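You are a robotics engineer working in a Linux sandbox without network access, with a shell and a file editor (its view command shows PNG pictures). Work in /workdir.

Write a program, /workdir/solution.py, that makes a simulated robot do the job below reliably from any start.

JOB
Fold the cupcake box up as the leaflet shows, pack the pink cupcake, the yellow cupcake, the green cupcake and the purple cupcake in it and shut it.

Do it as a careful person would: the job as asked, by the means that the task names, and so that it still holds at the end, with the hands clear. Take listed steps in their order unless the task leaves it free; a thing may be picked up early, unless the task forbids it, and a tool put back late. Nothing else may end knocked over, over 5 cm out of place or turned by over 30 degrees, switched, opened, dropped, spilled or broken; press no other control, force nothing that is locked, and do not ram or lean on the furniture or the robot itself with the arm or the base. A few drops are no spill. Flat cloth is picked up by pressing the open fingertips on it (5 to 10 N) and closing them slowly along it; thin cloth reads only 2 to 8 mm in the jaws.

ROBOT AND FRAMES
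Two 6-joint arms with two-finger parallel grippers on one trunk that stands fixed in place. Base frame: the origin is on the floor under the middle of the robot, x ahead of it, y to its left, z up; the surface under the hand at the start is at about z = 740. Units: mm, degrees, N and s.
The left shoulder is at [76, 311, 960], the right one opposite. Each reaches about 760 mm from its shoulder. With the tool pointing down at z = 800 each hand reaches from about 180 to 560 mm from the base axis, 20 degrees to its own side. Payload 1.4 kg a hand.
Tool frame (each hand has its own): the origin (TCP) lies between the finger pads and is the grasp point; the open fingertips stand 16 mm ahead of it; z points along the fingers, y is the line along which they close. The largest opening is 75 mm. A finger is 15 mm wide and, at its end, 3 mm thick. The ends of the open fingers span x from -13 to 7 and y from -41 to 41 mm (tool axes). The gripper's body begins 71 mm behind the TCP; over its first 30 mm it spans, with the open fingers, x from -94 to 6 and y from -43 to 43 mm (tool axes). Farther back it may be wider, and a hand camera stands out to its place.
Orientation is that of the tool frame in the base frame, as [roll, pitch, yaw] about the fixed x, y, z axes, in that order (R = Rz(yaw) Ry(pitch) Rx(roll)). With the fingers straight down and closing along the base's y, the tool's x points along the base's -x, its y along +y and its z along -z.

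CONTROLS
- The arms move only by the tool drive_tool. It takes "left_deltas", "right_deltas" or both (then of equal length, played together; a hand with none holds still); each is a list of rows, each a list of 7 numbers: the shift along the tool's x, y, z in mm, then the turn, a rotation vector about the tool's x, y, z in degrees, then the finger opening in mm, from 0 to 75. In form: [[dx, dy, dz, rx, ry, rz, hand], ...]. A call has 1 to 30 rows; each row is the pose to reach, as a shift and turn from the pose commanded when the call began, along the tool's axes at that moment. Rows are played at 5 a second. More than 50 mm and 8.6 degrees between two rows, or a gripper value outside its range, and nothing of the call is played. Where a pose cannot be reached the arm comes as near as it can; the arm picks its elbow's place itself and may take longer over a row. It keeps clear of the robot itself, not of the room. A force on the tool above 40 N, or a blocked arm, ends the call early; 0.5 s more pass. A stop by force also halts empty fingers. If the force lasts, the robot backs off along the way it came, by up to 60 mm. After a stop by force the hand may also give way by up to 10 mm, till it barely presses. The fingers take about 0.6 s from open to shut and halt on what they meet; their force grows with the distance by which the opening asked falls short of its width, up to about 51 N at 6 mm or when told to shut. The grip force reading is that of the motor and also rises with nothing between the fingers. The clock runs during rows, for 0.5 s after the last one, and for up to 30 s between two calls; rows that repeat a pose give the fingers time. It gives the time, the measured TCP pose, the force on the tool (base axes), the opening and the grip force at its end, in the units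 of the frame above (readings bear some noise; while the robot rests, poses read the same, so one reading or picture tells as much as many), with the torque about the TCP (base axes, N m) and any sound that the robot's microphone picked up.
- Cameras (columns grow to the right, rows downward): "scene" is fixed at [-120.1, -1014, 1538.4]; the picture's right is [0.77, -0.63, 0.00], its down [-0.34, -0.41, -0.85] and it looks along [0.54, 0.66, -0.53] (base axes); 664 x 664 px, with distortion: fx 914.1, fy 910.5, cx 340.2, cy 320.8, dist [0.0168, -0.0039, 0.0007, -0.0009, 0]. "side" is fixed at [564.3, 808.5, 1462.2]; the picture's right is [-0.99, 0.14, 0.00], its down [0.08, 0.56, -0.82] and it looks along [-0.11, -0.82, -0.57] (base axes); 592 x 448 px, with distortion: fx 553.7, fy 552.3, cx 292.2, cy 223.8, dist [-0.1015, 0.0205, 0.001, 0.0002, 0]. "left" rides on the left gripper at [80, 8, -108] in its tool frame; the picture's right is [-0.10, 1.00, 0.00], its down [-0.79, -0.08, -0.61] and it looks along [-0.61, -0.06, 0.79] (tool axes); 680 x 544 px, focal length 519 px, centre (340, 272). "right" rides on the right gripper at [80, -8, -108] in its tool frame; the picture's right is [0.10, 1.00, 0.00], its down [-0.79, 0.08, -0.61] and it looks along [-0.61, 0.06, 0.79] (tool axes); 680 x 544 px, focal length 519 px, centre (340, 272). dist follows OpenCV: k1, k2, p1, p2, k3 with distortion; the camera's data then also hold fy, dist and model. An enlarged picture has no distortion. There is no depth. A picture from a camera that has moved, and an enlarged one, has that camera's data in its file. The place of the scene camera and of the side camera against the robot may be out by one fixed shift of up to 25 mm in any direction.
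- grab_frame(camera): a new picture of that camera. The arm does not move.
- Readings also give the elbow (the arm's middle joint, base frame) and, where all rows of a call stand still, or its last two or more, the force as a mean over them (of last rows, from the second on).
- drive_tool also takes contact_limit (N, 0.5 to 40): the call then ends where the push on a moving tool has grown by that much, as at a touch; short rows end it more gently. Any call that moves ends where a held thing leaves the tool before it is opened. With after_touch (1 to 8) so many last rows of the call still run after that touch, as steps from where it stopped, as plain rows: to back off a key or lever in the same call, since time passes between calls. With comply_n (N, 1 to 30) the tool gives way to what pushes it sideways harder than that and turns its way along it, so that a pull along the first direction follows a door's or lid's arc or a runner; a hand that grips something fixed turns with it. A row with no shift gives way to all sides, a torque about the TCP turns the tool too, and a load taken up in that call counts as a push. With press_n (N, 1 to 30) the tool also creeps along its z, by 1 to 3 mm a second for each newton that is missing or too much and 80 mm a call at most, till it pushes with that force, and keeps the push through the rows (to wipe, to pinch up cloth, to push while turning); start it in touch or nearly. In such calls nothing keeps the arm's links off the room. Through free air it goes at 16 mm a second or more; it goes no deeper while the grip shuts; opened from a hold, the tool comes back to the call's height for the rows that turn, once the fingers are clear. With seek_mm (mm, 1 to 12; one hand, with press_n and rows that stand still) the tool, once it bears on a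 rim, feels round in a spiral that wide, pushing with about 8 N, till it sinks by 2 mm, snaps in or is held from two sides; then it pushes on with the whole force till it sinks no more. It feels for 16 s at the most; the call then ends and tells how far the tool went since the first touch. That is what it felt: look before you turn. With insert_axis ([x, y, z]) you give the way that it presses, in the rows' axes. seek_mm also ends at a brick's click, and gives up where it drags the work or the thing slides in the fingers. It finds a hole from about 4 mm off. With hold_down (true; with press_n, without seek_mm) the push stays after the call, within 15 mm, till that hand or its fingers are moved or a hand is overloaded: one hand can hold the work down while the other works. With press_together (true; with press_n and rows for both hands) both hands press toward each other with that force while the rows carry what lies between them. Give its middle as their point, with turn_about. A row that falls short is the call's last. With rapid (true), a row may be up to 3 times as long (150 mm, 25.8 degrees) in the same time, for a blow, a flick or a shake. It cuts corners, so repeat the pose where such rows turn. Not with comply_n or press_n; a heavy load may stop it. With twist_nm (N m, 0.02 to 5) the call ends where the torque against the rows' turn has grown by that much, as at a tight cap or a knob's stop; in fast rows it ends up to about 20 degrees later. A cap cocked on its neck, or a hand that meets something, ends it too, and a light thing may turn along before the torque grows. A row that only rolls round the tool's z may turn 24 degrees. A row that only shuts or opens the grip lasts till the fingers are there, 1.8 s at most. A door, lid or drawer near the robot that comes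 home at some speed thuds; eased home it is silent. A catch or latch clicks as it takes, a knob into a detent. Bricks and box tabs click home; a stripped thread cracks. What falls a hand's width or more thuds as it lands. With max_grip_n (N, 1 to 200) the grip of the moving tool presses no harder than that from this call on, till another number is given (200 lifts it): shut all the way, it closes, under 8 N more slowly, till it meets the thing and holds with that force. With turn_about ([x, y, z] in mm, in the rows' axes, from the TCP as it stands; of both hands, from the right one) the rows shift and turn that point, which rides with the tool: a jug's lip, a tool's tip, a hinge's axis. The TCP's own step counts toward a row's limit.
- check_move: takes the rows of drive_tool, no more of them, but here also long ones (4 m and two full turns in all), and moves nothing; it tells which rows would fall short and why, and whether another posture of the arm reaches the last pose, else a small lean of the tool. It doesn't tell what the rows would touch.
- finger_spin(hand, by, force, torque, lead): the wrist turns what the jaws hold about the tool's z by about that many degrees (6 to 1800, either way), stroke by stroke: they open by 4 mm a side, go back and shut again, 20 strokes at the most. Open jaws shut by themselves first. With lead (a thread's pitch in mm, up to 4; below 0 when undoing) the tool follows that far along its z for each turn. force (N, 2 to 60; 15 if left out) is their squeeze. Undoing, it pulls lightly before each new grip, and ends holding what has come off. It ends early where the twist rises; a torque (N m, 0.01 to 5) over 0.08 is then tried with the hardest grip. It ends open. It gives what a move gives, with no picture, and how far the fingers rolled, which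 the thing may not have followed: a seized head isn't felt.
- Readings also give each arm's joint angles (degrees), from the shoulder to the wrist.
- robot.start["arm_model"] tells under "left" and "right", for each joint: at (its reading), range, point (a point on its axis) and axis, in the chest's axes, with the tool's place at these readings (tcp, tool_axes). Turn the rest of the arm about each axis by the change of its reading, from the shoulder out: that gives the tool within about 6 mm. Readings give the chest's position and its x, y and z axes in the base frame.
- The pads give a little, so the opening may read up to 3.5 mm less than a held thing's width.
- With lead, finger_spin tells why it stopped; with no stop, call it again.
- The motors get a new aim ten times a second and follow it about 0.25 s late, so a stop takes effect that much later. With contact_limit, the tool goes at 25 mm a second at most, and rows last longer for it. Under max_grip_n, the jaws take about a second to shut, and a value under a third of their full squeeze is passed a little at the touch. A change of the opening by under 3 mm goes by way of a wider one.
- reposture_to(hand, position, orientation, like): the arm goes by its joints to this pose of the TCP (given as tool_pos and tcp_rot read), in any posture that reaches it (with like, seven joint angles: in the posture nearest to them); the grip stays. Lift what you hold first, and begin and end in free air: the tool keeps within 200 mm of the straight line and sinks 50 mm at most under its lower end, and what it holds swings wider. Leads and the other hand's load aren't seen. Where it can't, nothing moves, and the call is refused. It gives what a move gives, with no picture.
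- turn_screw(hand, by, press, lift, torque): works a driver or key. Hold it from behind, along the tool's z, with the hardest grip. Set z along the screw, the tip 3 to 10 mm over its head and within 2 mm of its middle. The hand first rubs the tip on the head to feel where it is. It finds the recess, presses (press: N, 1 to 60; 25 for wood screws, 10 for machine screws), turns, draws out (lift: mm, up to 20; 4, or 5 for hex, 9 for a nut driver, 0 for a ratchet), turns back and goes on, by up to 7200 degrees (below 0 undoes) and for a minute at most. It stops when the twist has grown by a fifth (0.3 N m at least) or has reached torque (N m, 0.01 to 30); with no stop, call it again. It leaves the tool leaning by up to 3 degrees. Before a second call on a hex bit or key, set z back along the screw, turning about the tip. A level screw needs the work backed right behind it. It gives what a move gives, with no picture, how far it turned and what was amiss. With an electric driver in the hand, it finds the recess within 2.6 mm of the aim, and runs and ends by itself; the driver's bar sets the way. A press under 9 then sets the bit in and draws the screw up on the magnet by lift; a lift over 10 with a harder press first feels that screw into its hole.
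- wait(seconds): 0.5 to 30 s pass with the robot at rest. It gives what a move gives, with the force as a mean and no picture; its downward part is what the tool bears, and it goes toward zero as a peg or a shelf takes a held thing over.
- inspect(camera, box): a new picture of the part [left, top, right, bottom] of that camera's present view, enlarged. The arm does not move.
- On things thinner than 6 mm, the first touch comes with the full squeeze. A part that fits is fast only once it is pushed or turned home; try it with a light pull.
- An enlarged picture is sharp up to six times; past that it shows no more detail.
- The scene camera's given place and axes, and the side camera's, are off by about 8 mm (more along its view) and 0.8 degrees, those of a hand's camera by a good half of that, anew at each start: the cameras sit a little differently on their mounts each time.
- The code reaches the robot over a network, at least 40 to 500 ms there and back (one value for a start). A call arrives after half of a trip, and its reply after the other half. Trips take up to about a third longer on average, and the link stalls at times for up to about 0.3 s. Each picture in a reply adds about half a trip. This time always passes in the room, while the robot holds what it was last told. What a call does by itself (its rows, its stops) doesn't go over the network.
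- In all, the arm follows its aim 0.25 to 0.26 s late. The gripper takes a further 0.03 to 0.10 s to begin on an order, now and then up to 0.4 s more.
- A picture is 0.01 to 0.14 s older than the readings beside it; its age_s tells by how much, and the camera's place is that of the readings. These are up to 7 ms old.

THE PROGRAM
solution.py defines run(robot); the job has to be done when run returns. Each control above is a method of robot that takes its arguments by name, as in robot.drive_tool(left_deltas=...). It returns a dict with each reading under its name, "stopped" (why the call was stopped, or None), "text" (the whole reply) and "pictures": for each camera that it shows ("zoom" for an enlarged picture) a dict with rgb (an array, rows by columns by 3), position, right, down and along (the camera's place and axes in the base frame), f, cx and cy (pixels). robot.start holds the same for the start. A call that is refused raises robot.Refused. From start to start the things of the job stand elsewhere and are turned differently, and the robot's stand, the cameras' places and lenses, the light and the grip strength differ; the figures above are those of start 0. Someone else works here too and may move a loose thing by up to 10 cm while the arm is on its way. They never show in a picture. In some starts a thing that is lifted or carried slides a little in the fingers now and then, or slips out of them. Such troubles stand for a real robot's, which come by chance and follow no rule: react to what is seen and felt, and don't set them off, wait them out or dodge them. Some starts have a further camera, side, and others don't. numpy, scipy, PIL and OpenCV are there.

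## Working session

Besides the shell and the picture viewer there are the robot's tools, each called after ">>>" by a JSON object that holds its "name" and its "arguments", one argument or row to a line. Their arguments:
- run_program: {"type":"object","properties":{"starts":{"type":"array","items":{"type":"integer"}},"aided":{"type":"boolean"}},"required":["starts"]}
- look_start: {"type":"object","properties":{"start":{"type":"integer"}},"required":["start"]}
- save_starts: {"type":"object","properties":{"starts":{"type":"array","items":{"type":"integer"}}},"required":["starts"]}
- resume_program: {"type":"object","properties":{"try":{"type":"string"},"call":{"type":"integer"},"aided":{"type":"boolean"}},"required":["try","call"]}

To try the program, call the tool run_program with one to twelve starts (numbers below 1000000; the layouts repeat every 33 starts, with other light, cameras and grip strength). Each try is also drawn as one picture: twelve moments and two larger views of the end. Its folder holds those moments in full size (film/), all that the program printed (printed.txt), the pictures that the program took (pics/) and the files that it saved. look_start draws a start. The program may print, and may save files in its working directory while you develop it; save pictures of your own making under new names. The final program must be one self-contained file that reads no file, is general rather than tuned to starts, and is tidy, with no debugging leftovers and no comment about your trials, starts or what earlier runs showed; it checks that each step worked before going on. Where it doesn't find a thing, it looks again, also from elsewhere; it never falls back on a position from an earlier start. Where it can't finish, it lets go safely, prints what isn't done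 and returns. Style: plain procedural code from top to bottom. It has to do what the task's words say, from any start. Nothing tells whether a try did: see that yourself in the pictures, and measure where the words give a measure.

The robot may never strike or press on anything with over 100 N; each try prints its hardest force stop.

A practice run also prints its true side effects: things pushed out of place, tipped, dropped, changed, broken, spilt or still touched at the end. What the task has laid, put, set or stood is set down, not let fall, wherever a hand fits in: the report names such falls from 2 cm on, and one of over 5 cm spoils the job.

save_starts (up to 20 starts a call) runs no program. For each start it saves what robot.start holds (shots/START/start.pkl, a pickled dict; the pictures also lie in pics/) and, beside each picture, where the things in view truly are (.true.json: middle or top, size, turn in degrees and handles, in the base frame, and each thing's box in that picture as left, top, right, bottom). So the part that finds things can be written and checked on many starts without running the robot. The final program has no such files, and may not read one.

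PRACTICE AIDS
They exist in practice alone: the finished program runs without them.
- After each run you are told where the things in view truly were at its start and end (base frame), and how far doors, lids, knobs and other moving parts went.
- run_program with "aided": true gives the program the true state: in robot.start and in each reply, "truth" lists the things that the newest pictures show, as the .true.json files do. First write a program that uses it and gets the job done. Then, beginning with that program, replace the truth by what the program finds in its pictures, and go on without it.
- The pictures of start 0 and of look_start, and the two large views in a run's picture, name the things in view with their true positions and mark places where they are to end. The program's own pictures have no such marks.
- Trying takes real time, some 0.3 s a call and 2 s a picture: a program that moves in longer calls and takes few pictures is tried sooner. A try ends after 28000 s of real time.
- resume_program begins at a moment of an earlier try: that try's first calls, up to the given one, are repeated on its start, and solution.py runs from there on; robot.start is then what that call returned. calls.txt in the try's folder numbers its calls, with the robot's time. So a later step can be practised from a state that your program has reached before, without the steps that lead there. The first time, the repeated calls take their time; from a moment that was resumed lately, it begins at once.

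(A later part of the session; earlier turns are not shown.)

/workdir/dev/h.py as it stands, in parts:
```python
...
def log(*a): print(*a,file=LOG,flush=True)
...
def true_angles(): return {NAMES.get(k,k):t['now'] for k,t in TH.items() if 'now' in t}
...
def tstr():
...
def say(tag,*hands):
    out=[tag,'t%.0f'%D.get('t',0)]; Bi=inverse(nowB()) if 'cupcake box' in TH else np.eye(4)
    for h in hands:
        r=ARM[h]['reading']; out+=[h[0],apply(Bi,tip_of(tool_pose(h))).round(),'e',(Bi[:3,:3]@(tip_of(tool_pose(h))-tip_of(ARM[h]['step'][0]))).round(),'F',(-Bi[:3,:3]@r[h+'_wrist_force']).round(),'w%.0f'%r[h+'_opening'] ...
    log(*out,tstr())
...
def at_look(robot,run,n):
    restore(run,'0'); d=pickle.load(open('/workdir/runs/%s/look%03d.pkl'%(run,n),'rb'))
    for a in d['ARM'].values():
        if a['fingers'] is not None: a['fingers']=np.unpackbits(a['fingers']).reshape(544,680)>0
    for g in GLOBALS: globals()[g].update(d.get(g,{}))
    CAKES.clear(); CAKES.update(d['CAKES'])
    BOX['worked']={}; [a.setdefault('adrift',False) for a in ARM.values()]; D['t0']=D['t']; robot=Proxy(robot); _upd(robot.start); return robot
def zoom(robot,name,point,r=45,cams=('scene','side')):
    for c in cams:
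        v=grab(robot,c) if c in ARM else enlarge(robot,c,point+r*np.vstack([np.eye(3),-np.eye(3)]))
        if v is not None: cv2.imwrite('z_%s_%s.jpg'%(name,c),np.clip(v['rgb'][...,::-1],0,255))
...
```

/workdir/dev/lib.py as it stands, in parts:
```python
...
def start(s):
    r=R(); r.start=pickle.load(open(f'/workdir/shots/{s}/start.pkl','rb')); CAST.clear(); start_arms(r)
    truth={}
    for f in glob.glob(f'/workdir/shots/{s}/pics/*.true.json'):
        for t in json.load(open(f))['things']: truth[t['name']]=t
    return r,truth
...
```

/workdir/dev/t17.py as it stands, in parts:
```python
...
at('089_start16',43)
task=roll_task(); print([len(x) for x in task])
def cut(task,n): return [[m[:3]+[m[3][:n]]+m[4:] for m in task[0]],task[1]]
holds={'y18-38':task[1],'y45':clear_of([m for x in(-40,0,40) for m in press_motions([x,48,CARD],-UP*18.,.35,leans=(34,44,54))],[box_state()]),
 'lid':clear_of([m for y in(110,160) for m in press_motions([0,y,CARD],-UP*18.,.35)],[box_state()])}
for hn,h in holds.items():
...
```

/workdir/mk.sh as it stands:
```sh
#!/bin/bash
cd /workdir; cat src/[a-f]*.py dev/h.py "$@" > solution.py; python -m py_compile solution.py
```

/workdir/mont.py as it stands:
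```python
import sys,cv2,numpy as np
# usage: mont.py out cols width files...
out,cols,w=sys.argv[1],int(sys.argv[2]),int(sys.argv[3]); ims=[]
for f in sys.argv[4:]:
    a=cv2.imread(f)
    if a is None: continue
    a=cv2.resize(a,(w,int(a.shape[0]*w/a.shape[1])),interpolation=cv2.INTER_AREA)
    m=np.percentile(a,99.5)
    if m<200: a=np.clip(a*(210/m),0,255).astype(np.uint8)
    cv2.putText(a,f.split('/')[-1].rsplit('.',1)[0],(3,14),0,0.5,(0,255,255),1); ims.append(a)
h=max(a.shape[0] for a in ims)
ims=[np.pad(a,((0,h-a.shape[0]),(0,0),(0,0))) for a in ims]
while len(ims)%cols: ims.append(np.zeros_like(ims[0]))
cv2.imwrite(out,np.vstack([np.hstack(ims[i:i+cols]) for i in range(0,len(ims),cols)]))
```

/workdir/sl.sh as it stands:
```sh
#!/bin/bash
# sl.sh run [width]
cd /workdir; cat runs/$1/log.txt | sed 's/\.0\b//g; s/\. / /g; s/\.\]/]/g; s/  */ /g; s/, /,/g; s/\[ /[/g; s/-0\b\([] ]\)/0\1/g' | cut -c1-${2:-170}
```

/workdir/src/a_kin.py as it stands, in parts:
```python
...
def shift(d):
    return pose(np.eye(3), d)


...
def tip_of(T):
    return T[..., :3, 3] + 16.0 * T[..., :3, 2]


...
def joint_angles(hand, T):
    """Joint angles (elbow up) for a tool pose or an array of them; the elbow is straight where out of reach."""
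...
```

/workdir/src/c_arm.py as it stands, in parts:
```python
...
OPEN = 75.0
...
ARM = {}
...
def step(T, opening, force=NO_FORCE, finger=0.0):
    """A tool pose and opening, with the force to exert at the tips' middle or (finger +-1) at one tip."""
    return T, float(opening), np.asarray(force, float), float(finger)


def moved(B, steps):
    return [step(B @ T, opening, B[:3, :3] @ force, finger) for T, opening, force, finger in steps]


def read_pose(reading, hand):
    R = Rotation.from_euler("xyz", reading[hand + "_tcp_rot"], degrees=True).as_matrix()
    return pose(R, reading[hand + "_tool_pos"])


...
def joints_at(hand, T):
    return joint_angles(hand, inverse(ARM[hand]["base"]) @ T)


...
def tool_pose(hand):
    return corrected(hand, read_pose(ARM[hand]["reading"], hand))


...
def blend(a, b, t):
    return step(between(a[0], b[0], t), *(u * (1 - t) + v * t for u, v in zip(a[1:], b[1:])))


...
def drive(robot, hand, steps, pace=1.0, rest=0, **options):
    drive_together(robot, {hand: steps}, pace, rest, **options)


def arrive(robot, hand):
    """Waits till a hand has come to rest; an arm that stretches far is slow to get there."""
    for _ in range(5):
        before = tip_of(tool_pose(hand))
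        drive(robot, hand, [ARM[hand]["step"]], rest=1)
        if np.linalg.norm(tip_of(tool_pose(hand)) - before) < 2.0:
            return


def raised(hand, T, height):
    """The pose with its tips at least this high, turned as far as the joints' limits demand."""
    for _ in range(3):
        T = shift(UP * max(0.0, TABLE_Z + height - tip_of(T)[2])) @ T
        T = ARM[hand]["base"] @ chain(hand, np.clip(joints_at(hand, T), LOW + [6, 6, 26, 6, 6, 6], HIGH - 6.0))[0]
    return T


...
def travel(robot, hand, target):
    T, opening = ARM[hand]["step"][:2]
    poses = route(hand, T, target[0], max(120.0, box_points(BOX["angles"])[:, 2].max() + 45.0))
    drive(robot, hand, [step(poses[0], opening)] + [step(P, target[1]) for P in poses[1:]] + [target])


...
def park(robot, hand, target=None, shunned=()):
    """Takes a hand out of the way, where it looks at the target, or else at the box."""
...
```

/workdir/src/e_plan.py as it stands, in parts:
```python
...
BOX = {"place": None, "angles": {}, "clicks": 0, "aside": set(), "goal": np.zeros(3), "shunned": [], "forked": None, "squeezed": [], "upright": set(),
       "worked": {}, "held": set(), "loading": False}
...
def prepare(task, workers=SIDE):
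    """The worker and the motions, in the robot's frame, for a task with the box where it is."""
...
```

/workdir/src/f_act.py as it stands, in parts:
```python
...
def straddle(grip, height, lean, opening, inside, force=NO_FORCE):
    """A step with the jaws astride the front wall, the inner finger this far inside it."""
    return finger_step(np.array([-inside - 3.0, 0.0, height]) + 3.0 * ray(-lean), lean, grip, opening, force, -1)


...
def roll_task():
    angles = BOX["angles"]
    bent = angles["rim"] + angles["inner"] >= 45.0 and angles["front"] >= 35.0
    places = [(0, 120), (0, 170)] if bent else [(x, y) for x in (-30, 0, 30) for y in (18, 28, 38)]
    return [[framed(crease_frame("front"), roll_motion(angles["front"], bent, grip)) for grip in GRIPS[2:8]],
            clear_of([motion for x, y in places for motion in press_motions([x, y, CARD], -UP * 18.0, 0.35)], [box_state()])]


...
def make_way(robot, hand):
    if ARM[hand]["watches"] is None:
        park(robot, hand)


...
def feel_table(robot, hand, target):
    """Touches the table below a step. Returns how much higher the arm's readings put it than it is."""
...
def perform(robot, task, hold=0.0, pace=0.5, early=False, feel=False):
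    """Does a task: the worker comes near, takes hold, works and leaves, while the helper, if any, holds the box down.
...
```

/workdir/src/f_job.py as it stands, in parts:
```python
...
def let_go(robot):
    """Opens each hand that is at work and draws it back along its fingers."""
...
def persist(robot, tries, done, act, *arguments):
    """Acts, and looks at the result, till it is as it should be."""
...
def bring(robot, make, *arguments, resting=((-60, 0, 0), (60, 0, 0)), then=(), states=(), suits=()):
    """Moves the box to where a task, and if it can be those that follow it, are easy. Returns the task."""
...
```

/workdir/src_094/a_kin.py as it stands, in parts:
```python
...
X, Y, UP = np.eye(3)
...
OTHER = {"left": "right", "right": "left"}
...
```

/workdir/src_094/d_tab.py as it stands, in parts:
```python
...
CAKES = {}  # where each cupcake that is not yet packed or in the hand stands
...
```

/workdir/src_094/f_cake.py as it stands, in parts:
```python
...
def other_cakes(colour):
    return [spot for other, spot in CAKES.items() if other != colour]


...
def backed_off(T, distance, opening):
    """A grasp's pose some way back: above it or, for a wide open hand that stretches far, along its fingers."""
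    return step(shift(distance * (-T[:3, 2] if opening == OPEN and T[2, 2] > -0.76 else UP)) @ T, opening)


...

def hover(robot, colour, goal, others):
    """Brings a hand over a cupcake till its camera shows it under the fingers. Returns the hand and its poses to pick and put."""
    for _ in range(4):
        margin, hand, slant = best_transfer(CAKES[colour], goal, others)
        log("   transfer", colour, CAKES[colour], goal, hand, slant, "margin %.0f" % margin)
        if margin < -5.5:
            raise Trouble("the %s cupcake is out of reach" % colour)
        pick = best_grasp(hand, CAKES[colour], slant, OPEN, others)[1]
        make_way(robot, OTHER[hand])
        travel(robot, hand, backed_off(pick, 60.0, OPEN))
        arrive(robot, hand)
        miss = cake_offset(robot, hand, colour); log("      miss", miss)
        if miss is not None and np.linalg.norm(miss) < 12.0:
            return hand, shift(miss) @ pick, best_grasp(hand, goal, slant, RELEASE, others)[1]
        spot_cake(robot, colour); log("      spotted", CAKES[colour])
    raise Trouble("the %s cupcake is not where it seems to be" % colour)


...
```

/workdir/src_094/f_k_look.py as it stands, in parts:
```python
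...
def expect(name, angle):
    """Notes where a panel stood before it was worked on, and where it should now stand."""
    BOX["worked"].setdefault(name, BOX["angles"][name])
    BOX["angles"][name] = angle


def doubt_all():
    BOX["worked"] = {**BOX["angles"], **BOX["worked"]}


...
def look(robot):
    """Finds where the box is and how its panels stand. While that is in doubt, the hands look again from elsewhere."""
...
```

```bash
cd /workdir && python - <<'EOF'
import re
s=open('src/c_arm.py').read()
old=s[s.index('def arrive'):s.index('def raised')]
new='''def arrive(robot, hand):
    """Waits till a hand is at its step or has come to rest; an arm that stretches far is slow to get there."""
    target = ARM[hand]["step"]
    for _ in range(6):
        before = tip_of(tool_pose(hand))
        drive(robot, hand, [target], rest=5); say("   arrive", hand)
        tip = tip_of(tool_pose(hand))
        if np.linalg.norm(tip - tip_of(target[0])) < 3.0 or np.linalg.norm(tip - before) < 0.7:
            return


'''
s=s.replace(old,new); open('src/c_arm.py','w').write(s)
s=open('src/f_cake.py').read()
s=s.replace('''def hover(robot''','''def deepened(hand, pick):
    """A grasp from afar, taken a little deeper if the arm has that much reach to spare."""
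    picks = [shift(extra * (pick[:3, 2] * [1, 1, 0])) @ pick for extra in (6.0, 4.5, 3.0, 1.5)]
    return next((T for T in picks if pick[2, 2] > -0.76 and joints_at(hand, T)[2] > 25.0), pick)


def hover(robot''')
s=s.replace("return hand, shift(miss) @ pick, best","return hand, deepened(hand, shift(miss) @ pick), best")
open('src/f_cake.py','w').write(s)
EOF
cat > dev/e24.py <<'EOF'
def roll_try(robot,grip_n,push,bent_close=True,fine=False):
    global seat_phases
    def seat(grip):
        return [[straddle(grip, 17.0, 0.0, 25.0, 23.5, -UP * 3.0), straddle(grip, 19.0, 0.0, 0.0, 3.3, -UP * 2.0)],
            [straddle(grip, 12.0, 0.0, 0.0, 3.3, -UP * push)],[straddle(grip, 12.0, 0.0, 0.0, 3.3)],
            [straddle(grip, 12.0, 0.0, 25.0, 15.8), straddle(grip, 15.0, 0.0, OPEN, 60.0), straddle(grip, 90.0, 0.0, OPEN, 60.0)],
            [straddle(grip, 30.0, 0.0, 25.0, 23.5, -UP * 3.0), straddle(grip, 28.0, 0.0, 0.0, 3.3, -UP * 2.0)]]
    seat_phases=seat
    hand,(above,near,take,work,leave,down,close,slide,ease_,release,high),help=prepare(bring(robot,roll_task)); helper=OTHER[hand]
    make_way(robot,helper); make_way(robot,hand)
    travel(robot,helper,help[0][0]); drive(robot,helper,help[0][1:],0.6); drive(robot,helper,help[1],0.2)
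    travel(robot,hand,above[0]); drive(robot,hand,above[1:],0.6)
    if BOX['angles']['front']<15:
        lift=shift(UP*feel_table(robot,hand,near[0])); near,work=moved(lift,near),moved(lift,work)
    drive(robot,hand,near,.18); drive(robot,hand,work,0.3,slips=3); say('work',hand)
    drive(robot,helper,help[4],0.3); make_way(robot,helper); say('free',hand)
    if fine:
        for a,b in zip([work[-1]]+down,down):
            for t in (.25,.5,.75,1): drive(robot,hand,[blend(a,b,t)],0.25,slips=3); say('down',hand)
        return
    drive(robot,hand,high,0.25,rest=4,slips=3,max_grip_n=200); say('close',hand)
    drive(robot,hand,high[-1:],0.25,rest=4,slips=3,max_grip_n=grip_n); say('light',hand)
    for t in (.33,.66,1): drive(robot,hand,[blend(high[-1],slide[0],t)],0.25,rest=1,slips=3); say('slide',hand)
    drive(robot,hand,ease_,0.25,rest=1,slips=3); say('ease',hand)
    drive(robot,hand,release,0.25,rest=4,slips=3,max_grip_n=200); say('release',hand)
    park(robot,hand)
def run(robot):
    if robot.start['time']<500:
        robot=at_look(robot,'094_start49',7)
        persist(robot,2,lambda:'purple' in BOX['aside'],move_aside,'purple'); return
    robot=at_look(robot,'094_start12',35)
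    try: roll_try(robot,8,12,fine=True)
    except Trouble as e: log('TROUBLE',e)
    doubt_all(); let_go(robot); look(robot)
EOF
./mk.sh dev/e24.py; sed -n 488,494p runs/094_start12/calls.txt | cut -c1-100; sed -n 95,99p runs/094_start49/calls.txt | cut -c1-100
```

```text
488 1238.4 s inspect
489 1238.6 s grab_frame
490 1238.7 s grab_frame
491 1238.8 s inspect
492 1246.1 s drive_tool
493 1247.3 s drive_tool
494 1249.5 s drive_tool
95 193.0 s grab_frame
96 193.2 s grab_frame
97 193.4 s inspect
98 202.9 s drive_tool
99 203.9 s drive_tool
```

>>> {"name": "resume_program", "arguments": {
  "try": "094_start49",
  "call": 97,
  "aided": true
}}

```text
start 49: the program crashed; ended at 275 s after 43 calls; force stops 0; side effects: none; picture: runs/095_start49/film.png
truly, at the start (base frame, mm): cupcake box middle [340.0, -202.0, 741.0], turned -57.0 degrees; pink cupcake middle [680.0, 144.0, 761.0], turned 165.0 degrees; cupcake box inside top [341.0, -201.0, 743.0], turned -57.0 degrees; yellow cupcake middle [366.0, 39.0, 761.0], turned 138.0 degrees; green cupcake middle [558.0, 85.0, 761.0], turned -34.0 degrees; purple cupcake middle [708.0, 2.0, 761.0], turned 148.0 degrees; cupcake box right side middle [397.0, -288.0, 741.0], turned to -0.0 degrees (shut 90.0, open 0.0); cupcake box front wall middle [250.0, -261.0, 741.0], turned to -0.0 degrees (shut 90.0, open 0.0); cupcake box left side middle [283.0, -116.0, 741.0], turned to -0.0 degrees (shut 90.0, open 0.0); cupcake box back wall middle [430.0, -142.0, 741.0], turned to -0.0 degrees (shut 90.0, open 0.0); cupcake box wall top middle [225.0, -278.0, 741.0], turned to -0.0 degrees (shut 90.0, open 0.0); cupcake box right front ear middle [307.0, -347.0, 741.0], turned to -0.0 degrees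 (shut 90.0, open 0.0); cupcake box right back ear middle [487.0, -228.0, 741.0], turned to 0.0 degrees (shut 90.0, open 0.0); cupcake box left front ear middle [194.0, -175.0, 741.0], turned to -0.0 degrees (shut 90.0, open 0.0); cupcake box inner wall middle [200.0, -294.0, 741.0], turned to -0.0 degrees (shut 90.0, open 0.0); cupcake box left back ear middle [373.0, -56.0, 741.0], turned to 0.0 degrees (shut 90.0, open 0.0)
truly, at the end (base frame, mm): cupcake box middle [340.0, -202.0, 741.0], turned -57.0 degrees; pink cupcake middle [551.0, 280.0, 761.0], turned 125.0 degrees; cupcake box inside top [341.0, -201.0, 743.0], turned -57.0 degrees; yellow cupcake middle [491.0, 221.0, 761.0], turned 168.0 degrees; green cupcake middle [571.0, 201.0, 761.0], turned -44.0 degrees; purple cupcake middle [724.0, -9.0, 761.0], turned -165.0 degrees; cupcake box right front ear middle [307.0, -347.0, 741.0], turned to -0.0 degrees (shut 90.0, open 0.0); cupcake box front wall middle [250.0, -261.0, 741.0], turned to -0.0 degrees (shut 90.0, open 0.0); cupcake box wall top middle [225.0, -278.0, 741.0], turned to -0.0 degrees (shut 90.0, open 0.0); cupcake box right side middle [397.0, -288.0, 741.0], turned to -0.0 degrees (shut 90.0, open 0.0); cupcake box inner wall middle [200.0, -294.0, 741.0], turned to -0.0 degrees (shut 90.0, open 0.0); leaflet middle [500.0, -518.0, 873.0], turned -131.0 degrees; cupcake box left front ear middle [194.0, -175.0, 741.0], turned to -0.0 degrees (shut 90.0, open 0.0); cupcake box left side middle [283.0, -116.0, 741.0], turned to -0.0 degrees (shut 90.0, open 0.0); cupcake box right back ear middle [487.0, -228.0, 741.0], turned to 0.0 degrees (shut 90.0, open 0.0); cupcake box back wall middle [430.0, -142.0, 741.0], turned to -0.0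 degrees (shut 90.0, open 0.0)
truly, parts that move: cupcake box right side turns from 90 (shut) to 0 (open) degrees: -0 at the start, -0 to -0 on the way, -0 at the end; cupcake box front wall turns from 90 (shut) to 0 (open) degrees: -0 at the start, -0 to -0 on the way, -0 at the end; cupcake box left side turns from 90 (shut) to 0 (open) degrees: -0 at the start, -0 to -0 on the way, -0 at the end; cupcake box back wall turns from 90 (shut) to 0 (open) degrees: -0 at the start, -0 to -0 on the way, -0 at the end; cupcake box wall top turns from 90 (shut) to 0 (open) degrees: -0 at the start, -0 to -0 on the way, -0 at the end; cupcake box right front ear turns from 90 (shut) to 0 (open) degrees: -0 at the start, -0 to -0 on the way, -0 at the end; cupcake box right back ear turns from 90 (shut) to 0 (open) degrees: 0 at the start, 0 to 0 on the way, 0 at the end; cupcake box left front ear turns from 90 (shut) to 0 (open) degrees: -0 at the start, -0 to -0 on the way, -0 at the end
Trying again: the cupcake is not in the hand
Trying again: the cupcake is not in the hand
Traceback (most recent call last):
  File "solution.py", line 2447, in run
    persist(robot,2,lambda:'purple' in BOX['aside'],move_aside,'purple'); return
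    ~~~~~~~^^^^^^^^^^^^^^^^^^^^^^^^^^^^^^^^^^^^^^^^^^^^^^^^^^^^^^^^^^^^^
  File "solution.py", line 1813, in persist
    raise Trouble("it did not work in %d tries" % tries)
<run_path>.Trouble: it did not work in 2 tries
```

>>> {"name": "resume_program", "arguments": {
  "try": "094_start12",
  "call": 491,
  "aided": true
}}

```text
start 12: the program ran to its end; ended at 1305 s after 37 calls; force stops 1, the hardest at 40 N; side effects: none; picture: runs/096_start12/film.png
truly, at the start (base frame, mm): cupcake box middle [460.0, -31.0, 741.0], turned -169.0 degrees; pink cupcake middle [489.0, 248.0, 761.0], turned -169.0 degrees; cupcake box inside top [460.0, -33.0, 743.0], turned -169.0 degrees; yellow cupcake middle [649.0, 124.0, 761.0], turned 170.0 degrees; green cupcake middle [346.0, 222.0, 761.0], turned 104.0 degrees; purple cupcake middle [311.0, 138.0, 761.0], turned -167.0 degrees; cupcake box right side middle [359.0, -50.0, 741.0], turned to -0.0 degrees (shut 90.0, open 0.0); cupcake box right front ear middle [339.0, 55.0, 741.0], turned to -0.0 degrees (shut 90.0, open 0.0); cupcake box right back ear middle [379.0, -156.0, 741.0], turned to 0.0 degrees (shut 90.0, open 0.0); cupcake box front wall middle [440.0, 75.0, 741.0], turned to -0.0 degrees (shut 90.0, open 0.0); cupcake box wall top middle [434.0, 105.0, 741.0], turned to -0.0 degrees (shut 90.0, open 0.0); cupcake box inner wall middle [428.0, 134.0, 741.0], turned to -0.0 degrees (shut 90.0, open 0.0); cupcake box back wall middle [480.0, -137.0, 741.0], turned to -0.0 degrees (shut 90.0, open 0.0); cupcake box right lid wing middle [409.0, -259.0, 741.0], turned to 0.0 degrees (shut 90.0, open 0.0); cupcake box left side middle [561.0, -12.0, 741.0], turned to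 -0.0 degrees (shut 90.0, open 0.0); cupcake box left front ear middle [541.0, 94.0, 741.0], turned to -0.0 degrees (shut 90.0, open 0.0)
truly, at the end (base frame, mm): cupcake box middle [358.0, -123.0, 741.0], turned -178.0 degrees; pink cupcake middle [525.0, 351.0, 761.0], turned -79.0 degrees; cupcake box inside top [358.0, -125.0, 743.0], turned -178.0 degrees; yellow cupcake middle [568.0, 268.0, 761.0], turned -140.0 degrees; green cupcake middle [351.0, 363.0, 761.0], turned 105.0 degrees; purple cupcake middle [432.0, 364.0, 761.0], turned -167.0 degrees; cupcake box right back ear middle [313.0, -205.0, 768.0], turned to 85.8 degrees (shut 90.0, open 0.0); cupcake box left back ear middle [408.0, -202.0, 768.0], turned to 86.8 degrees (shut 90.0, open 0.0); cupcake box right side middle [281.0, -126.0, 768.0], turned to 89.5 degrees (shut 90.0, open 0.0); cupcake box inner wall middle [355.0, -26.0, 810.0], turned to 20.4 degrees (shut 90.0, open 0.0); cupcake box back wall middle [362.0, -232.0, 742.0], turned to 0.9 degrees (shut 90.0, open 0.0); cupcake box left side middle [435.0, -121.0, 768.0], turned to 90.0 degrees (shut 90.0, open 0.0); cupcake box right front ear middle [308.0, -47.0, 768.0], turned to 89.3 degrees (shut 90.0, open 0.0); cupcake box lid middle [366.0, -335.0, 743.0], turned to -0.8 degrees (shut 90.0, open 0.0); cupcake box wall top middle [354.0, -9.0, 786.0], turned to 57.1 degrees (shut 90.0, open 0.0); cupcake box right lid wing middle [273.0, -341.0, 743.0], turned to 0.9 degrees (shut 90.0, open 0.0)
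truly, parts that move: cupcake box right side turns from 90 (shut) to 0 (open) degrees: -0 at the start, -0.1 to 149.6 on the way, 89.5 at the end; cupcake box right front ear turns from 90 (shut) to 0 (open) degrees: -0 at the start, -32.3 to 150.9 on the way, 89.3 at the end; cupcake box right back ear turns from 90 (shut) to 0 (open) degrees: 0 at the start, -32.8 to 145.6 on the way, 85.8 at the end; cupcake box front wall turns from 90 (shut) to 0 (open) degrees: -0 at the start, -3.9 to 89.5 on the way, 50.4 at the end; cupcake box wall top turns from 90 (shut) to 0 (open) degrees: -0 at the start, -0.2 to 97.6 on the way, 57.1 at the end; cupcake box inner wall turns from 90 (shut) to 0 (open) degrees: -0 at the start, -0.1 to 43.4 on the way, 20.4 at the end; cupcake box back wall turns from 90 (shut) to 0 (open) degrees: -0 at the start, -1.3 to 19.8 on the way, 0.9 at the end; cupcake box right lid wing turns from 90 (shut) to 0 (open) degrees: 0 at the start, -0.3 to 1.4 on the way, 0.9 at the end
```

```bash
cd /workdir; ls runs | tail -2; ./sl.sh 095_start49 200; ./sl.sh 096_start12 200
```

```text
095_start49
096_start12
aside purple [690.2 -5.6 740 ] [540 120 740]
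 transfer purple [690.2 -5.6 740 ] [540 120 740] right 50 margin 3
 arrive t201 r [27 377 57] e [3 4 3] F [0 0 0] w75 
 miss [0.2 -0.4 0 ]
 arrive t205 r [34 424 27] e [1 2 11] F [1 5 -1] w75 
 arrive t207 r [34 424 28] e [1 2 13] F [0 5 -2] w75 
 arrive t209 r [34 424 27] e [1 2 12] F [1 6 -1] w75 
at t209 r [34 424 27] e [1 2 12] F [1 6 -1] w75 
grip t216 r [34 417 11] e [1 -5 -4] F [2 7 -3] w0 pu(712,4,761 t0) 
 spotted [696.7 -2.7 740 ]
TROUBLE the cupcake is not in the hand
state t225 l [-503 290 368] e [0 0 -4] F [0 0 0] w75 r [162 -71 373] e [2 -3 2] F [-1 0 -1] w75 
aside purple [696.7 -2.7 740 ] [380 120 740]
 transfer purple [696.7 -2.7 740 ] [380 120 740] left 53 margin -1
 arrive t246 l [-10 411 56] e [0 3 4] F [0 0 -1] w75 
 miss [-0.3 -0.3 0 ]
 arrive t250 l [35 425 23] e [0 1 8] F [4 2 -1] w75 
 arrive t252 l [36 425 23] e [0 1 8] F [3 3 0] w75 
at t252 l [36 425 23] e [0 1 8] F [3 3 0] w75 
grip t259 l [32 423 12] e [-3 -1 -3] F [3 2 0] w1 pu(724,-9,761 t0) 
 spotted [707.6 -16.1 740 ]
TROUBLE the cupcake is not in the hand
state t269 l [-501 293 370] e [2 1 -2] F [-1 0 -1] w75 r [159 -69 371] e [-1 -2 -2] F [1 0 0] w75 
== roll_task () t1238
 place [360 -124 -179] -> [] 0.9s
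 way left [2,301] margin 13
work t1263 l [0 -62 41] e [-2 3 4] F [0 -1 -3] w60 F=90 T=74 I=11 
free t1269 l [1 -61 40] e [-1 3 4] F [0 1 -4] w60 box(361,-115,741,-178 t0) T=75 
down t1270 l [2 -63 33] e [1 -2 -4] F [0 0 -1] w57 box(360,-113,741,-178 t0) F=87 T=93 I=10 
down t1271 l [2 -63 33] e [2 -2 -4] F [1 0 -3] w54 T=94 I=12 
down t1273 l [3 -61 32] e [2 -4 -6] F [1 -1 -2] w49 box(360,-110,741,-178 t0) T=97 
down t1274 l [3 -63 33] e [2 -4 -6] F [-1 0 -3] w46 box(360,-111,741,-178 t0) I=16 
down t1275 l [3 -63 33] e [3 -4 -4] F [0 1 -3] w45 I=18 
 ODD ['stopped in row 2 (left hand): the held thing left the tool; the commanded pose is now the measured one']
slip t1277 l [2 -62 33] e [0 0 0] F [-2 2 -1] w42 box(360,-113,741,-178 t0) I=23 
down t1279 l [3 -62 28] e [2 -4 -8] F [1 -1 -4] w44 box(360,-111,741,-178 t0) I=26 
down t1280 l [3 -62 24] e [3 -5 -9] F [1 -2 -3] w42 box(360,-110,741,-178 t0) F=88 I=34 
down t1281 l [4 -62 23] e [3 -5 -9] F [0 1 -4] w42 
down t1282 l [4 -62 21] e [3 -5 -8] F [-1 0 -3] w42 I=39 
down t1283 l [4 -62 17] e [3 -5 -8] F [0 0 -2] w42 I=42 
down t1284 l [4 -61 9] e [4 -7 -12] F [0 1 -2] w42 box(360,-107,741,-178 t0) 
down t1285 l [4 -61 7] e [4 -8 -11] F [-1 1 -2] w42 
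anchor t1294 l [140 -341 354] e [1 1 0] F [0 0 -1] w75 box(358,-123,741,-178 t0) F=50 T=57 I=20 
anchor t1295 r [72 174 329] e [0 0 0] F [-1 0 0] w75 
 fit q0.80 ['right front ear','left front ear'] moved 8
```

```bash
cd /workdir && python - <<'EOF'
s=open('dev/e24.py').read()
s=s[:s.index('def run(robot)')]+'''
def raw(tag,h):
    r=ARM[h]['reading']; log(tag,'read-aim',(read_pose(r,h)[:3,3]-ARM[h]['aim'][:3,3]).round(1),'q',np.round(r[h+'_joint angles'],1),'qaim',joint_angles(h,ARM[h]['aim']).round(1),'F',r[h+'_wrist_force'],tstr())
def run(robot):
    if robot.start['time']<500:
        robot=at_look(robot,'094_start49',7)
        hand,pick,put=hover(robot,'purple',np.array([540.,120,740]),other_cakes('purple'))
        drive(robot, hand, [backed_off(pick, 50.0, OPEN), step(pick, OPEN)], 0.3); raw('in',hand)
        drive(robot,hand,[step(pick,OPEN)],rest=8); raw('rest',hand)
        zoom(robot,'a',CAKES['purple']+UP*30,90,('scene','side',hand))
        drive(robot,hand,[step(pick,70)],rest=8); raw('70',hand)
        drive(robot,hand,[step(pick,64)],rest=8); raw('64',hand)
        drive(robot,hand,[step(pick,60)],rest=8,max_grip_n=8); raw('60 soft',hand)
        drive(robot,hand,[step(shift(UP*.3*(i%2))@pick,60) for i in range(11)]); raw('wiggle',hand)
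        zoom(robot,'b',CAKES['purple']+UP*30,90,('scene','side',hand))
        drive(robot,hand,[step(pick,50)],rest=8); raw('50',hand)
        drive(robot,hand,[step(pick,0)],rest=8); raw('0',hand); say('grip',hand)
        return
    robot=at_look(robot,'094_start12',35)
    perform(robot,roll_task(),0.0,0.3,feel=True)
    for name, angle in (("front", 90.0), ("rim", 75.0), ("inner", 105.0)): expect(name, angle)
    look(robot)
    for g,p in ((8,22),(13,28),(17,33)):
        if true_angles()['front']>75: break
        try: roll_try(robot,g,p)
        except Trouble as e: log('TROUBLE',e); let_go(robot)
        doubt_all(); look(robot)
'''
open('dev/e24.py','w').write(s)
EOF
./mk.sh dev/e24.py
```

```text
(no output)
```

>>> {"name": "resume_program", "arguments": {
  "try": "094_start49",
  "call": 97,
  "aided": true
}}

```text
start 49: the program crashed; ended at 203 s after 4 calls; force stops 1, the hardest at 40 N; side effects: none; picture: runs/097_start49/film.png
truly, at the start (base frame, mm): cupcake box middle [340.0, -202.0, 741.0], turned -57.0 degrees; pink cupcake middle [680.0, 144.0, 761.0], turned 165.0 degrees; cupcake box inside top [341.0, -201.0, 743.0], turned -57.0 degrees; yellow cupcake middle [366.0, 39.0, 761.0], turned 138.0 degrees; green cupcake middle [558.0, 85.0, 761.0], turned -34.0 degrees; purple cupcake middle [708.0, 2.0, 761.0], turned 148.0 degrees; cupcake box right side middle [397.0, -288.0, 741.0], turned to -0.0 degrees (shut 90.0, open 0.0); cupcake box front wall middle [250.0, -261.0, 741.0], turned to -0.0 degrees (shut 90.0, open 0.0); cupcake box left side middle [283.0, -116.0, 741.0], turned to -0.0 degrees (shut 90.0, open 0.0); cupcake box back wall middle [430.0, -142.0, 741.0], turned to -0.0 degrees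 (shut 90.0, open 0.0); cupcake box wall top middle [225.0, -278.0, 741.0], turned to -0.0 degrees (shut 90.0, open 0.0); cupcake box right front ear middle [307.0, -347.0, 741.0], turned to -0.0 degrees (shut 90.0, open 0.0); cupcake box right back ear middle [487.0, -228.0, 741.0], turned to 0.0 degrees (shut 90.0, open 0.0); cupcake box left front ear middle [194.0, -175.0, 741.0], turned to -0.0 degrees (shut 90.0, open 0.0); cupcake box inner wall middle [200.0, -294.0, 741.0], turned to -0.0 degrees (shut 90.0, open 0.0); cupcake box left back ear middle [373.0, -56.0, 741.0], turned to 0.0 degrees (shut 90.0, open 0.0)
truly, at the end (base frame, mm): cupcake box middle [340.0, -202.0, 741.0], turned -57.0 degrees; pink cupcake middle [551.0, 280.0, 761.0], turned 125.0 degrees; cupcake box inside top [341.0, -201.0, 743.0], turned -57.0 degrees; yellow cupcake middle [491.0, 221.0, 761.0], turned 168.0 degrees; green cupcake middle [571.0, 201.0, 761.0], turned -44.0 degrees; purple cupcake middle [708.0, 2.0, 761.0], turned 148.0 degrees; cupcake box lid flap middle [598.0, -31.0, 741.0], turned to 0.0 degrees (shut 90.0, open 0.0); cupcake box lid middle [516.0, -85.0, 741.0], turned to 0.0 degrees (shut 90.0, open 0.0); cupcake box right lid wing middle [570.0, -161.0, 741.0], turned to 0.0 degrees (shut 90.0, open 0.0); cupcake box left lid wing middle [468.0, -6.0, 741.0], turned to 0.0 degrees (shut 90.0, open 0.0); ball of twine middle [868.0, -190.0, 775.0], turned -135.0 degrees; cupcake box back wall middle [430.0, -142.0, 741.0], turned to -0.0 degrees (shut 90.0, open 0.0); cupcake box right back ear middle [487.0, -228.0, 741.0], turned to 0.0 degrees (shut 90.0, open 0.0); cupcake box left back ear middle [373.0, -56.0, 741.0], turned to 0.0 degrees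 (shut 90.0, open 0.0); cupcake box right side middle [397.0, -288.0, 741.0], turned to -0.0 degrees (shut 90.0, open 0.0); cupcake box left side middle [283.0, -116.0, 741.0], turned to -0.0 degrees (shut 90.0, open 0.0)
truly, parts that move: cupcake box right side turns from 90 (shut) to 0 (open) degrees: -0 at the start, -0 to -0 on the way, -0 at the end; cupcake box front wall turns from 90 (shut) to 0 (open) degrees: -0 at the start, -0 to -0 on the way, -0 at the end; cupcake box left side turns from 90 (shut) to 0 (open) degrees: -0 at the start, -0 to -0 on the way, -0 at the end; cupcake box back wall turns from 90 (shut) to 0 (open) degrees: -0 at the start, -0 to -0 on the way, -0 at the end; cupcake box wall top turns from 90 (shut) to 0 (open) degrees: -0 at the start, -0 to -0 on the way, -0 at the end; cupcake box right front ear turns from 90 (shut) to 0 (open) degrees: -0 at the start, -0 to -0 on the way, -0 at the end; cupcake box right back ear turns from 90 (shut) to 0 (open) degrees: 0 at the start, 0 to 0 on the way, 0 at the end; cupcake box left front ear turns from 90 (shut) to 0 (open) degrees: -0 at the start, -0 to -0 on the way, -0 at the end
Traceback (most recent call last):
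  File "solution.py", line 2451, in run
    drive(robot, hand, [backed_off(pick, 50.0, OPEN), step(pick, OPEN)], 0.3); raw('in',hand)
    ~~~~~^^^^^^^^^^^^^^^^^^^^^^^^^^^^^^^^^^^^^^^^^^^^^^^^^^^^^^^^^^^^^^^^^^^^
  File "solution.py", line 373, in drive
    drive_together(robot, {hand: steps}, pace, rest, **options)
    ~~~~~~~~~~~~~~^^^^^^^^^^^^^^^^^^^^^^^^^^^^^^^^^^^^^^^^^^^^^
  File "solution.py", line 366, in drive_together
    raise Trouble("an arm was held up: " + why)
<run_path>.Trouble: an arm was held up: stopped in row 6 (right hand): the force on the tool passed its limit at 40 N (the readings are from after the stop); the commanded pose is now the measured one
```

>>> {"name": "resume_program", "arguments": {
  "try": "094_start12",
  "call": 491,
  "aided": true
}}

```text
start 12: the program ran to its end; ended at 1292 s after 21 calls; force stops 0; side effects: none; picture: runs/098_start12/film.png
truly, at the start (base frame, mm): cupcake box middle [460.0, -31.0, 741.0], turned -169.0 degrees; pink cupcake middle [489.0, 248.0, 761.0], turned -169.0 degrees; cupcake box inside top [460.0, -33.0, 743.0], turned -169.0 degrees; yellow cupcake middle [649.0, 124.0, 761.0], turned 170.0 degrees; green cupcake middle [346.0, 222.0, 761.0], turned 104.0 degrees; purple cupcake middle [311.0, 138.0, 761.0], turned -167.0 degrees; cupcake box right side middle [359.0, -50.0, 741.0], turned to -0.0 degrees (shut 90.0, open 0.0); cupcake box right front ear middle [339.0, 55.0, 741.0], turned to -0.0 degrees (shut 90.0, open 0.0); cupcake box right back ear middle [379.0, -156.0, 741.0], turned to 0.0 degrees (shut 90.0, open 0.0); cupcake box front wall middle [440.0, 75.0, 741.0], turned to -0.0 degrees (shut 90.0, open 0.0); cupcake box wall top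 middle [434.0, 105.0, 741.0], turned to -0.0 degrees (shut 90.0, open 0.0); cupcake box inner wall middle [428.0, 134.0, 741.0], turned to -0.0 degrees (shut 90.0, open 0.0); cupcake box back wall middle [480.0, -137.0, 741.0], turned to -0.0 degrees (shut 90.0, open 0.0); cupcake box right lid wing middle [409.0, -259.0, 741.0], turned to 0.0 degrees (shut 90.0, open 0.0); cupcake box left side middle [561.0, -12.0, 741.0], turned to -0.0 degrees (shut 90.0, open 0.0); cupcake box left front ear middle [541.0, 94.0, 741.0], turned to -0.0 degrees (shut 90.0, open 0.0)
truly, at the end (base frame, mm): cupcake box middle [359.0, -112.0, 741.0], turned -178.0 degrees; pink cupcake middle [525.0, 351.0, 761.0], turned -79.0 degrees; cupcake box inside top [359.0, -114.0, 743.0], turned -178.0 degrees; yellow cupcake middle [568.0, 268.0, 761.0], turned -140.0 degrees; green cupcake middle [351.0, 363.0, 761.0], turned 105.0 degrees; purple cupcake middle [432.0, 364.0, 761.0], turned -167.0 degrees; cupcake box right back ear middle [314.0, -194.0, 768.0], turned to 85.4 degrees (shut 90.0, open 0.0); cupcake box right lid wing middle [273.0, -329.0, 743.0], turned to 0.9 degrees (shut 90.0, open 0.0); cupcake box lid middle [365.0, -323.0, 743.0], turned to -0.8 degrees (shut 90.0, open 0.0); cupcake box left back ear middle [408.0, -190.0, 768.0], turned to 86.5 degrees (shut 90.0, open 0.0); cupcake box back wall middle [362.0, -220.0, 742.0], turned to 1.0 degrees (shut 90.0, open 0.0); cupcake box right side middle [283.0, -114.0, 768.0], turned to 90.1 degrees (shut 90.0, open 0.0); cupcake box lid flap middle [368.0, -421.0, 743.0], turned to 0.4 degrees (shut 90.0, open 0.0); cupcake box left lid wing middle [458.0, -324.0, 743.0], turned to 0.9 degrees (shut 90.0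, open 0.0); cupcake box left side middle [435.0, -110.0, 768.0], turned to 90.1 degrees (shut 90.0, open 0.0); cupcake box wall top middle [357.0, -33.0, 795.0], turned to 76.9 degrees (shut 90.0, open 0.0)
truly, parts that move: cupcake box right side turns from 90 (shut) to 0 (open) degrees: -0 at the start, -0 to 90.2 on the way, 90.1 at the end; cupcake box right front ear turns from 90 (shut) to 0 (open) degrees: -0 at the start, -0 to 90 on the way, 89.6 at the end; cupcake box right back ear turns from 90 (shut) to 0 (open) degrees: 0 at the start, 0 to 86.5 on the way, 85.4 at the end; cupcake box front wall turns from 90 (shut) to 0 (open) degrees: -0 at the start, -0 to 89.9 on the way, 89.6 at the end; cupcake box wall top turns from 90 (shut) to 0 (open) degrees: -0 at the start, -0 to 97 on the way, 76.9 at the end; cupcake box inner wall turns from 90 (shut) to 0 (open) degrees: -0 at the start, -0 to 108.8 on the way, 102.1 at the end; cupcake box back wall turns from 90 (shut) to 0 (open) degrees: -0 at the start, -0 to 1.8 on the way, 1 at the end; cupcake box right lid wing turns from 90 (shut) to 0 (open) degrees: 0 at the start, 0 to 0.9 on the way, 0.9 at the end
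```

```bash
cd /workdir; ./sl.sh 097_start49 200; ./sl.sh 098_start12 200; python mont.py /tmp/m.png 3 500 runs/097_start49/z_*.jpg
```

```text
 transfer purple [690.2 -5.6 740 ] [540 120 740] right 50 margin 3
 arrive t200 r [27 377 57] e [3 4 4] F [0 0 0] w75 
 miss [0.2 -0.5 0 ]
 ODD ['stopped in row 6 (right hand): the force on the tool passed its limit at 40 N (the readings are from after the stop); the commanded pose is now the measured one']
 way left [2,301] margin 13
hold t1247 r [33 30 5] e [2 1 -2] F [0 -3 -18] w0 
 felt -3.3
near t1259 l [2 -174 10] e [0 -1 1] F [1 0 1] w0 
work t1264 l [1 -61 38] e [-1 2 5] F [0 0 -3] w61 r [33 31 5] e [2 1 -2] F [0 -3 -16] w0 box(361,-115,741,-178 t0) F=89 T=77 I=12 
left t1264 l [1 -61 38] e [-1 2 5] F [0 0 -3] w61 
alone t1277 l [4 -62 7] e [3 -6 -11] F [0 1 -3] w42 box(360,-109,741,-178 t0) T=97 I=44 
alone t1279 l [2 -78 12] e [5 -5 -9] F [0 0 1] w8 box(357,-112,745,-178 t2) T=71 I=109 B=2 lbe=86 
alone t1282 l [3 -78 9] e [3 -3 -5] F [0 0 1] w9 box(359,-113,744,-178 t1) T=75 I=106 
alone t1286 l [1 -57 87] e [1 -2 -5] F [0 0 0] w74 box(359,-112,741,-178 t0) T=77 I=102 [ WARN:0@0.019] global loadsave.cpp:275 findDecoder imread_('runs/097_start49/z_*.jpg'): can't open/read file: check file path/integrity
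Traceback (most recent call last):
  File "/workdir/mont.py", line 11, in <module>
    h=max(a.shape[0] for a in ims)
ValueError: max() iterable argument is empty
```

View /tmp/m.png

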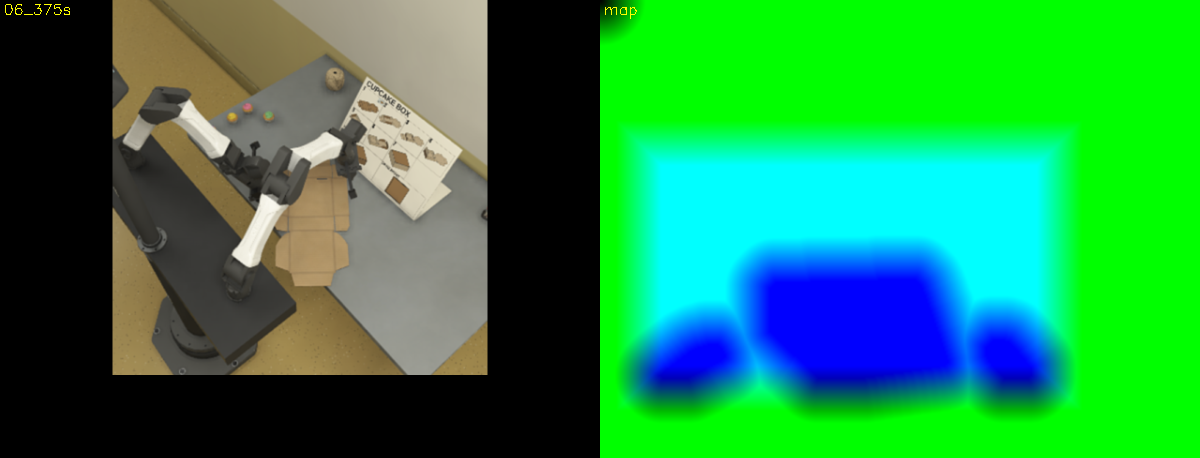

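```bash
cd /workdir && python - <<'EOF'
s=open('dev/e24.py').read()
s=s.replace("step(pick, OPEN)], 0.3); raw('in',hand)","step(pick, OPEN)], 0.1); raw('in',hand)")
s=s.replace("    perform(robot,roll_task(),0.0,0.3,feel=True)\n","""    task=roll_task()
    for m in task[0]: m[5]=moved(shift(-Y*7),m[5])
    perform(robot,task,0.0,0.3,feel=True)
""")
open('dev/e24.py','w').write(s)
EOF
./mk.sh dev/e24.py; rm /tmp/m.png
```

```text
(no output)
```

>>> {"name": "resume_program", "arguments": {
  "try": "094_start49",
  "call": 97,
  "aided": true
}}

```text
start 49: the program ran to its end; ended at 227 s after 17 calls; force stops 0; side effects: none; picture: runs/099_start49/film.png
truly, at the start (base frame, mm): cupcake box middle [340.0, -202.0, 741.0], turned -57.0 degrees; pink cupcake middle [680.0, 144.0, 761.0], turned 165.0 degrees; cupcake box inside top [341.0, -201.0, 743.0], turned -57.0 degrees; yellow cupcake middle [366.0, 39.0, 761.0], turned 138.0 degrees; green cupcake middle [558.0, 85.0, 761.0], turned -34.0 degrees; purple cupcake middle [708.0, 2.0, 761.0], turned 148.0 degrees; cupcake box right side middle [397.0, -288.0, 741.0], turned to -0.0 degrees (shut 90.0, open 0.0); cupcake box front wall middle [250.0, -261.0, 741.0], turned to -0.0 degrees (shut 90.0, open 0.0); cupcake box left side middle [283.0, -116.0, 741.0], turned to -0.0 degrees (shut 90.0, open 0.0); cupcake box back wall middle [430.0, -142.0, 741.0], turned to -0.0 degrees (shut 90.0, open 0.0); cupcake box wall top middle [225.0, -278.0, 741.0], turned to -0.0 degrees (shut 90.0, open 0.0); cupcake box right front ear middle [307.0, -347.0, 741.0], turned to -0.0 degrees (shut 90.0, open 0.0); cupcake box right back ear middle [487.0, -228.0, 741.0], turned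 to 0.0 degrees (shut 90.0, open 0.0); cupcake box left front ear middle [194.0, -175.0, 741.0], turned to -0.0 degrees (shut 90.0, open 0.0); cupcake box inner wall middle [200.0, -294.0, 741.0], turned to -0.0 degrees (shut 90.0, open 0.0); cupcake box left back ear middle [373.0, -56.0, 741.0], turned to 0.0 degrees (shut 90.0, open 0.0)
truly, at the end (base frame, mm): cupcake box middle [340.0, -202.0, 741.0], turned -57.0 degrees; pink cupcake middle [551.0, 280.0, 761.0], turned 125.0 degrees; cupcake box inside top [341.0, -201.0, 743.0], turned -57.0 degrees; yellow cupcake middle [491.0, 221.0, 761.0], turned 168.0 degrees; green cupcake middle [571.0, 201.0, 761.0], turned -44.0 degrees; purple cupcake middle [712.0, 4.0, 761.0], turned 152.0 degrees; cupcake box lid flap middle [598.0, -31.0, 741.0], turned to 0.0 degrees (shut 90.0, open 0.0); cupcake box lid middle [516.0, -85.0, 741.0], turned to 0.0 degrees (shut 90.0, open 0.0); cupcake box right lid wing middle [570.0, -161.0, 741.0], turned to 0.0 degrees (shut 90.0, open 0.0); cupcake box left lid wing middle [468.0, -6.0, 741.0], turned to 0.0 degrees (shut 90.0, open 0.0); ball of twine middle [868.0, -190.0, 775.0], turned -135.0 degrees; cupcake box back wall middle [430.0, -142.0, 741.0], turned to -0.0 degrees (shut 90.0, open 0.0); cupcake box right back ear middle [487.0, -228.0, 741.0], turned to 0.0 degrees (shut 90.0, open 0.0); cupcake box left back ear middle [373.0, -56.0, 741.0], turned to 0.0 degrees (shut 90.0, open 0.0); cupcake box right side middle [397.0, -288.0, 741.0], turned to -0.0 degrees (shut 90.0, open 0.0); cupcake box left side middle [283.0, -116.0, 741.0], turned to -0.0 degrees (shut 90.0, open 0.0)
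truly, parts that move: cupcake box right side turns from 90 (shut) to 0 (open) degrees: -0 at the start, -0 to -0 on the way, -0 at the end; cupcake box front wall turns from 90 (shut) to 0 (open) degrees: -0 at the start, -0 to -0 on the way, -0 at the end; cupcake box left side turns from 90 (shut) to 0 (open) degrees: -0 at the start, -0 to -0 on the way, -0 at the end; cupcake box back wall turns from 90 (shut) to 0 (open) degrees: -0 at the start, -0 to -0 on the way, -0 at the end; cupcake box wall top turns from 90 (shut) to 0 (open) degrees: -0 at the start, -0 to -0 on the way, -0 at the end; cupcake box right front ear turns from 90 (shut) to 0 (open) degrees: -0 at the start, -0 to -0 on the way, -0 at the end; cupcake box right back ear turns from 90 (shut) to 0 (open) degrees: 0 at the start, 0 to 0 on the way, 0 at the end; cupcake box left front ear turns from 90 (shut) to 0 (open) degrees: -0 at the start, -0 to -0 on the way, -0 at the end
[ WARN:0@9.663] global loadsave.cpp:1063 imwrite_ Unsupported depth image for selected encoder is fallbacked to CV_8U.
```

>>> {"name": "resume_program", "arguments": {
  "try": "094_start12",
  "call": 491,
  "aided": true
}}

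```text
start 12: the program ran to its end; ended at 1291 s after 21 calls; force stops 0; side effects: none; picture: runs/100_start12/film.png
truly, at the start (base frame, mm): cupcake box middle [460.0, -31.0, 741.0], turned -169.0 degrees; pink cupcake middle [489.0, 248.0, 761.0], turned -169.0 degrees; cupcake box inside top [460.0, -33.0, 743.0], turned -169.0 degrees; yellow cupcake middle [649.0, 124.0, 761.0], turned 170.0 degrees; green cupcake middle [346.0, 222.0, 761.0], turned 104.0 degrees; purple cupcake middle [311.0, 138.0, 761.0], turned -167.0 degrees; cupcake box right side middle [359.0, -50.0, 741.0], turned to -0.0 degrees (shut 90.0, open 0.0); cupcake box right front ear middle [339.0, 55.0, 741.0], turned to -0.0 degrees (shut 90.0, open 0.0); cupcake box right back ear middle [379.0, -156.0, 741.0], turned to 0.0 degrees (shut 90.0, open 0.0); cupcake box front wall middle [440.0, 75.0, 741.0], turned to -0.0 degrees (shut 90.0, open 0.0); cupcake box wall top middle [434.0, 105.0, 741.0], turned to -0.0 degrees (shut 90.0, open 0.0); cupcake box inner wall middle [428.0, 134.0, 741.0], turned to -0.0 degrees (shut 90.0, open 0.0); cupcake box back wall middle [480.0, -137.0, 741.0], turned to -0.0 degrees (shut 90.0, open 0.0); cupcake box right lid wing middle [409.0, -259.0, 741.0], turned to 0.0 degrees (shut 90.0, open 0.0); cupcake box left side middle [561.0, -12.0, 741.0], turned to -0.0 degrees (shut 90.0, open 0.0); cupcake box left front ear middle [541.0, 94.0, 741.0], turned to -0.0 degrees (shut 90.0, open 0.0)
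truly, at the end (base frame, mm): cupcake box middle [359.0, -112.0, 741.0], turned -178.0 degrees; pink cupcake middle [525.0, 351.0, 761.0], turned -79.0 degrees; cupcake box inside top [359.0, -113.0, 743.0], turned -178.0 degrees; yellow cupcake middle [568.0, 268.0, 761.0], turned -140.0 degrees; green cupcake middle [351.0, 363.0, 761.0], turned 105.0 degrees; purple cupcake middle [432.0, 364.0, 761.0], turned -167.0 degrees; cupcake box right back ear middle [315.0, -193.0, 768.0], turned to 85.6 degrees (shut 90.0, open 0.0); cupcake box right lid wing middle [274.0, -329.0, 744.0], turned to 0.9 degrees (shut 90.0, open 0.0); cupcake box lid middle [366.0, -323.0, 743.0], turned to -0.7 degrees (shut 90.0, open 0.0); cupcake box left back ear middle [409.0, -190.0, 768.0], turned to 86.7 degrees (shut 90.0, open 0.0); cupcake box back wall middle [363.0, -220.0, 742.0], turned to 1.1 degrees (shut 90.0, open 0.0); cupcake box right side middle [283.0, -114.0, 768.0], turned to 90.0 degrees (shut 90.0, open 0.0); cupcake box lid flap middle [369.0, -421.0, 744.0], turned to 0.5 degrees (shut 90.0, open 0.0); cupcake box left lid wing middle [458.0, -323.0, 744.0], turned to 0.9 degrees (shut 90.0, open 0.0); cupcake box left side middle [436.0, -109.0, 768.0], turned to 90.0 degrees (shut 90.0, open 0.0); cupcake box wall top middle [357.0, -33.0, 795.0], turned to 76.6 degrees (shut 90.0, open 0.0)
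truly, parts that move: cupcake box right side turns from 90 (shut) to 0 (open) degrees: -0 at the start, -0 to 90.1 on the way, 90 at the end; cupcake box right front ear turns from 90 (shut) to 0 (open) degrees: -0 at the start, -0 to 90 on the way, 89.6 at the end; cupcake box right back ear turns from 90 (shut) to 0 (open) degrees: 0 at the start, 0 to 86.5 on the way, 85.6 at the end; cupcake box front wall turns from 90 (shut) to 0 (open) degrees: -0 at the start, -0 to 89.9 on the way, 89.6 at the end; cupcake box wall top turns from 90 (shut) to 0 (open) degrees: -0 at the start, -0 to 97 on the way, 76.6 at the end; cupcake box inner wall turns from 90 (shut) to 0 (open) degrees: -0 at the start, -0 to 108.3 on the way, 102.4 at the end; cupcake box back wall turns from 90 (shut) to 0 (open) degrees: -0 at the start, -0 to 1.6 on the way, 1.1 at the end; cupcake box right lid wing turns from 90 (shut) to 0 (open) degrees: 0 at the start, 0 to 0.9 on the way, 0.9 at the end
```

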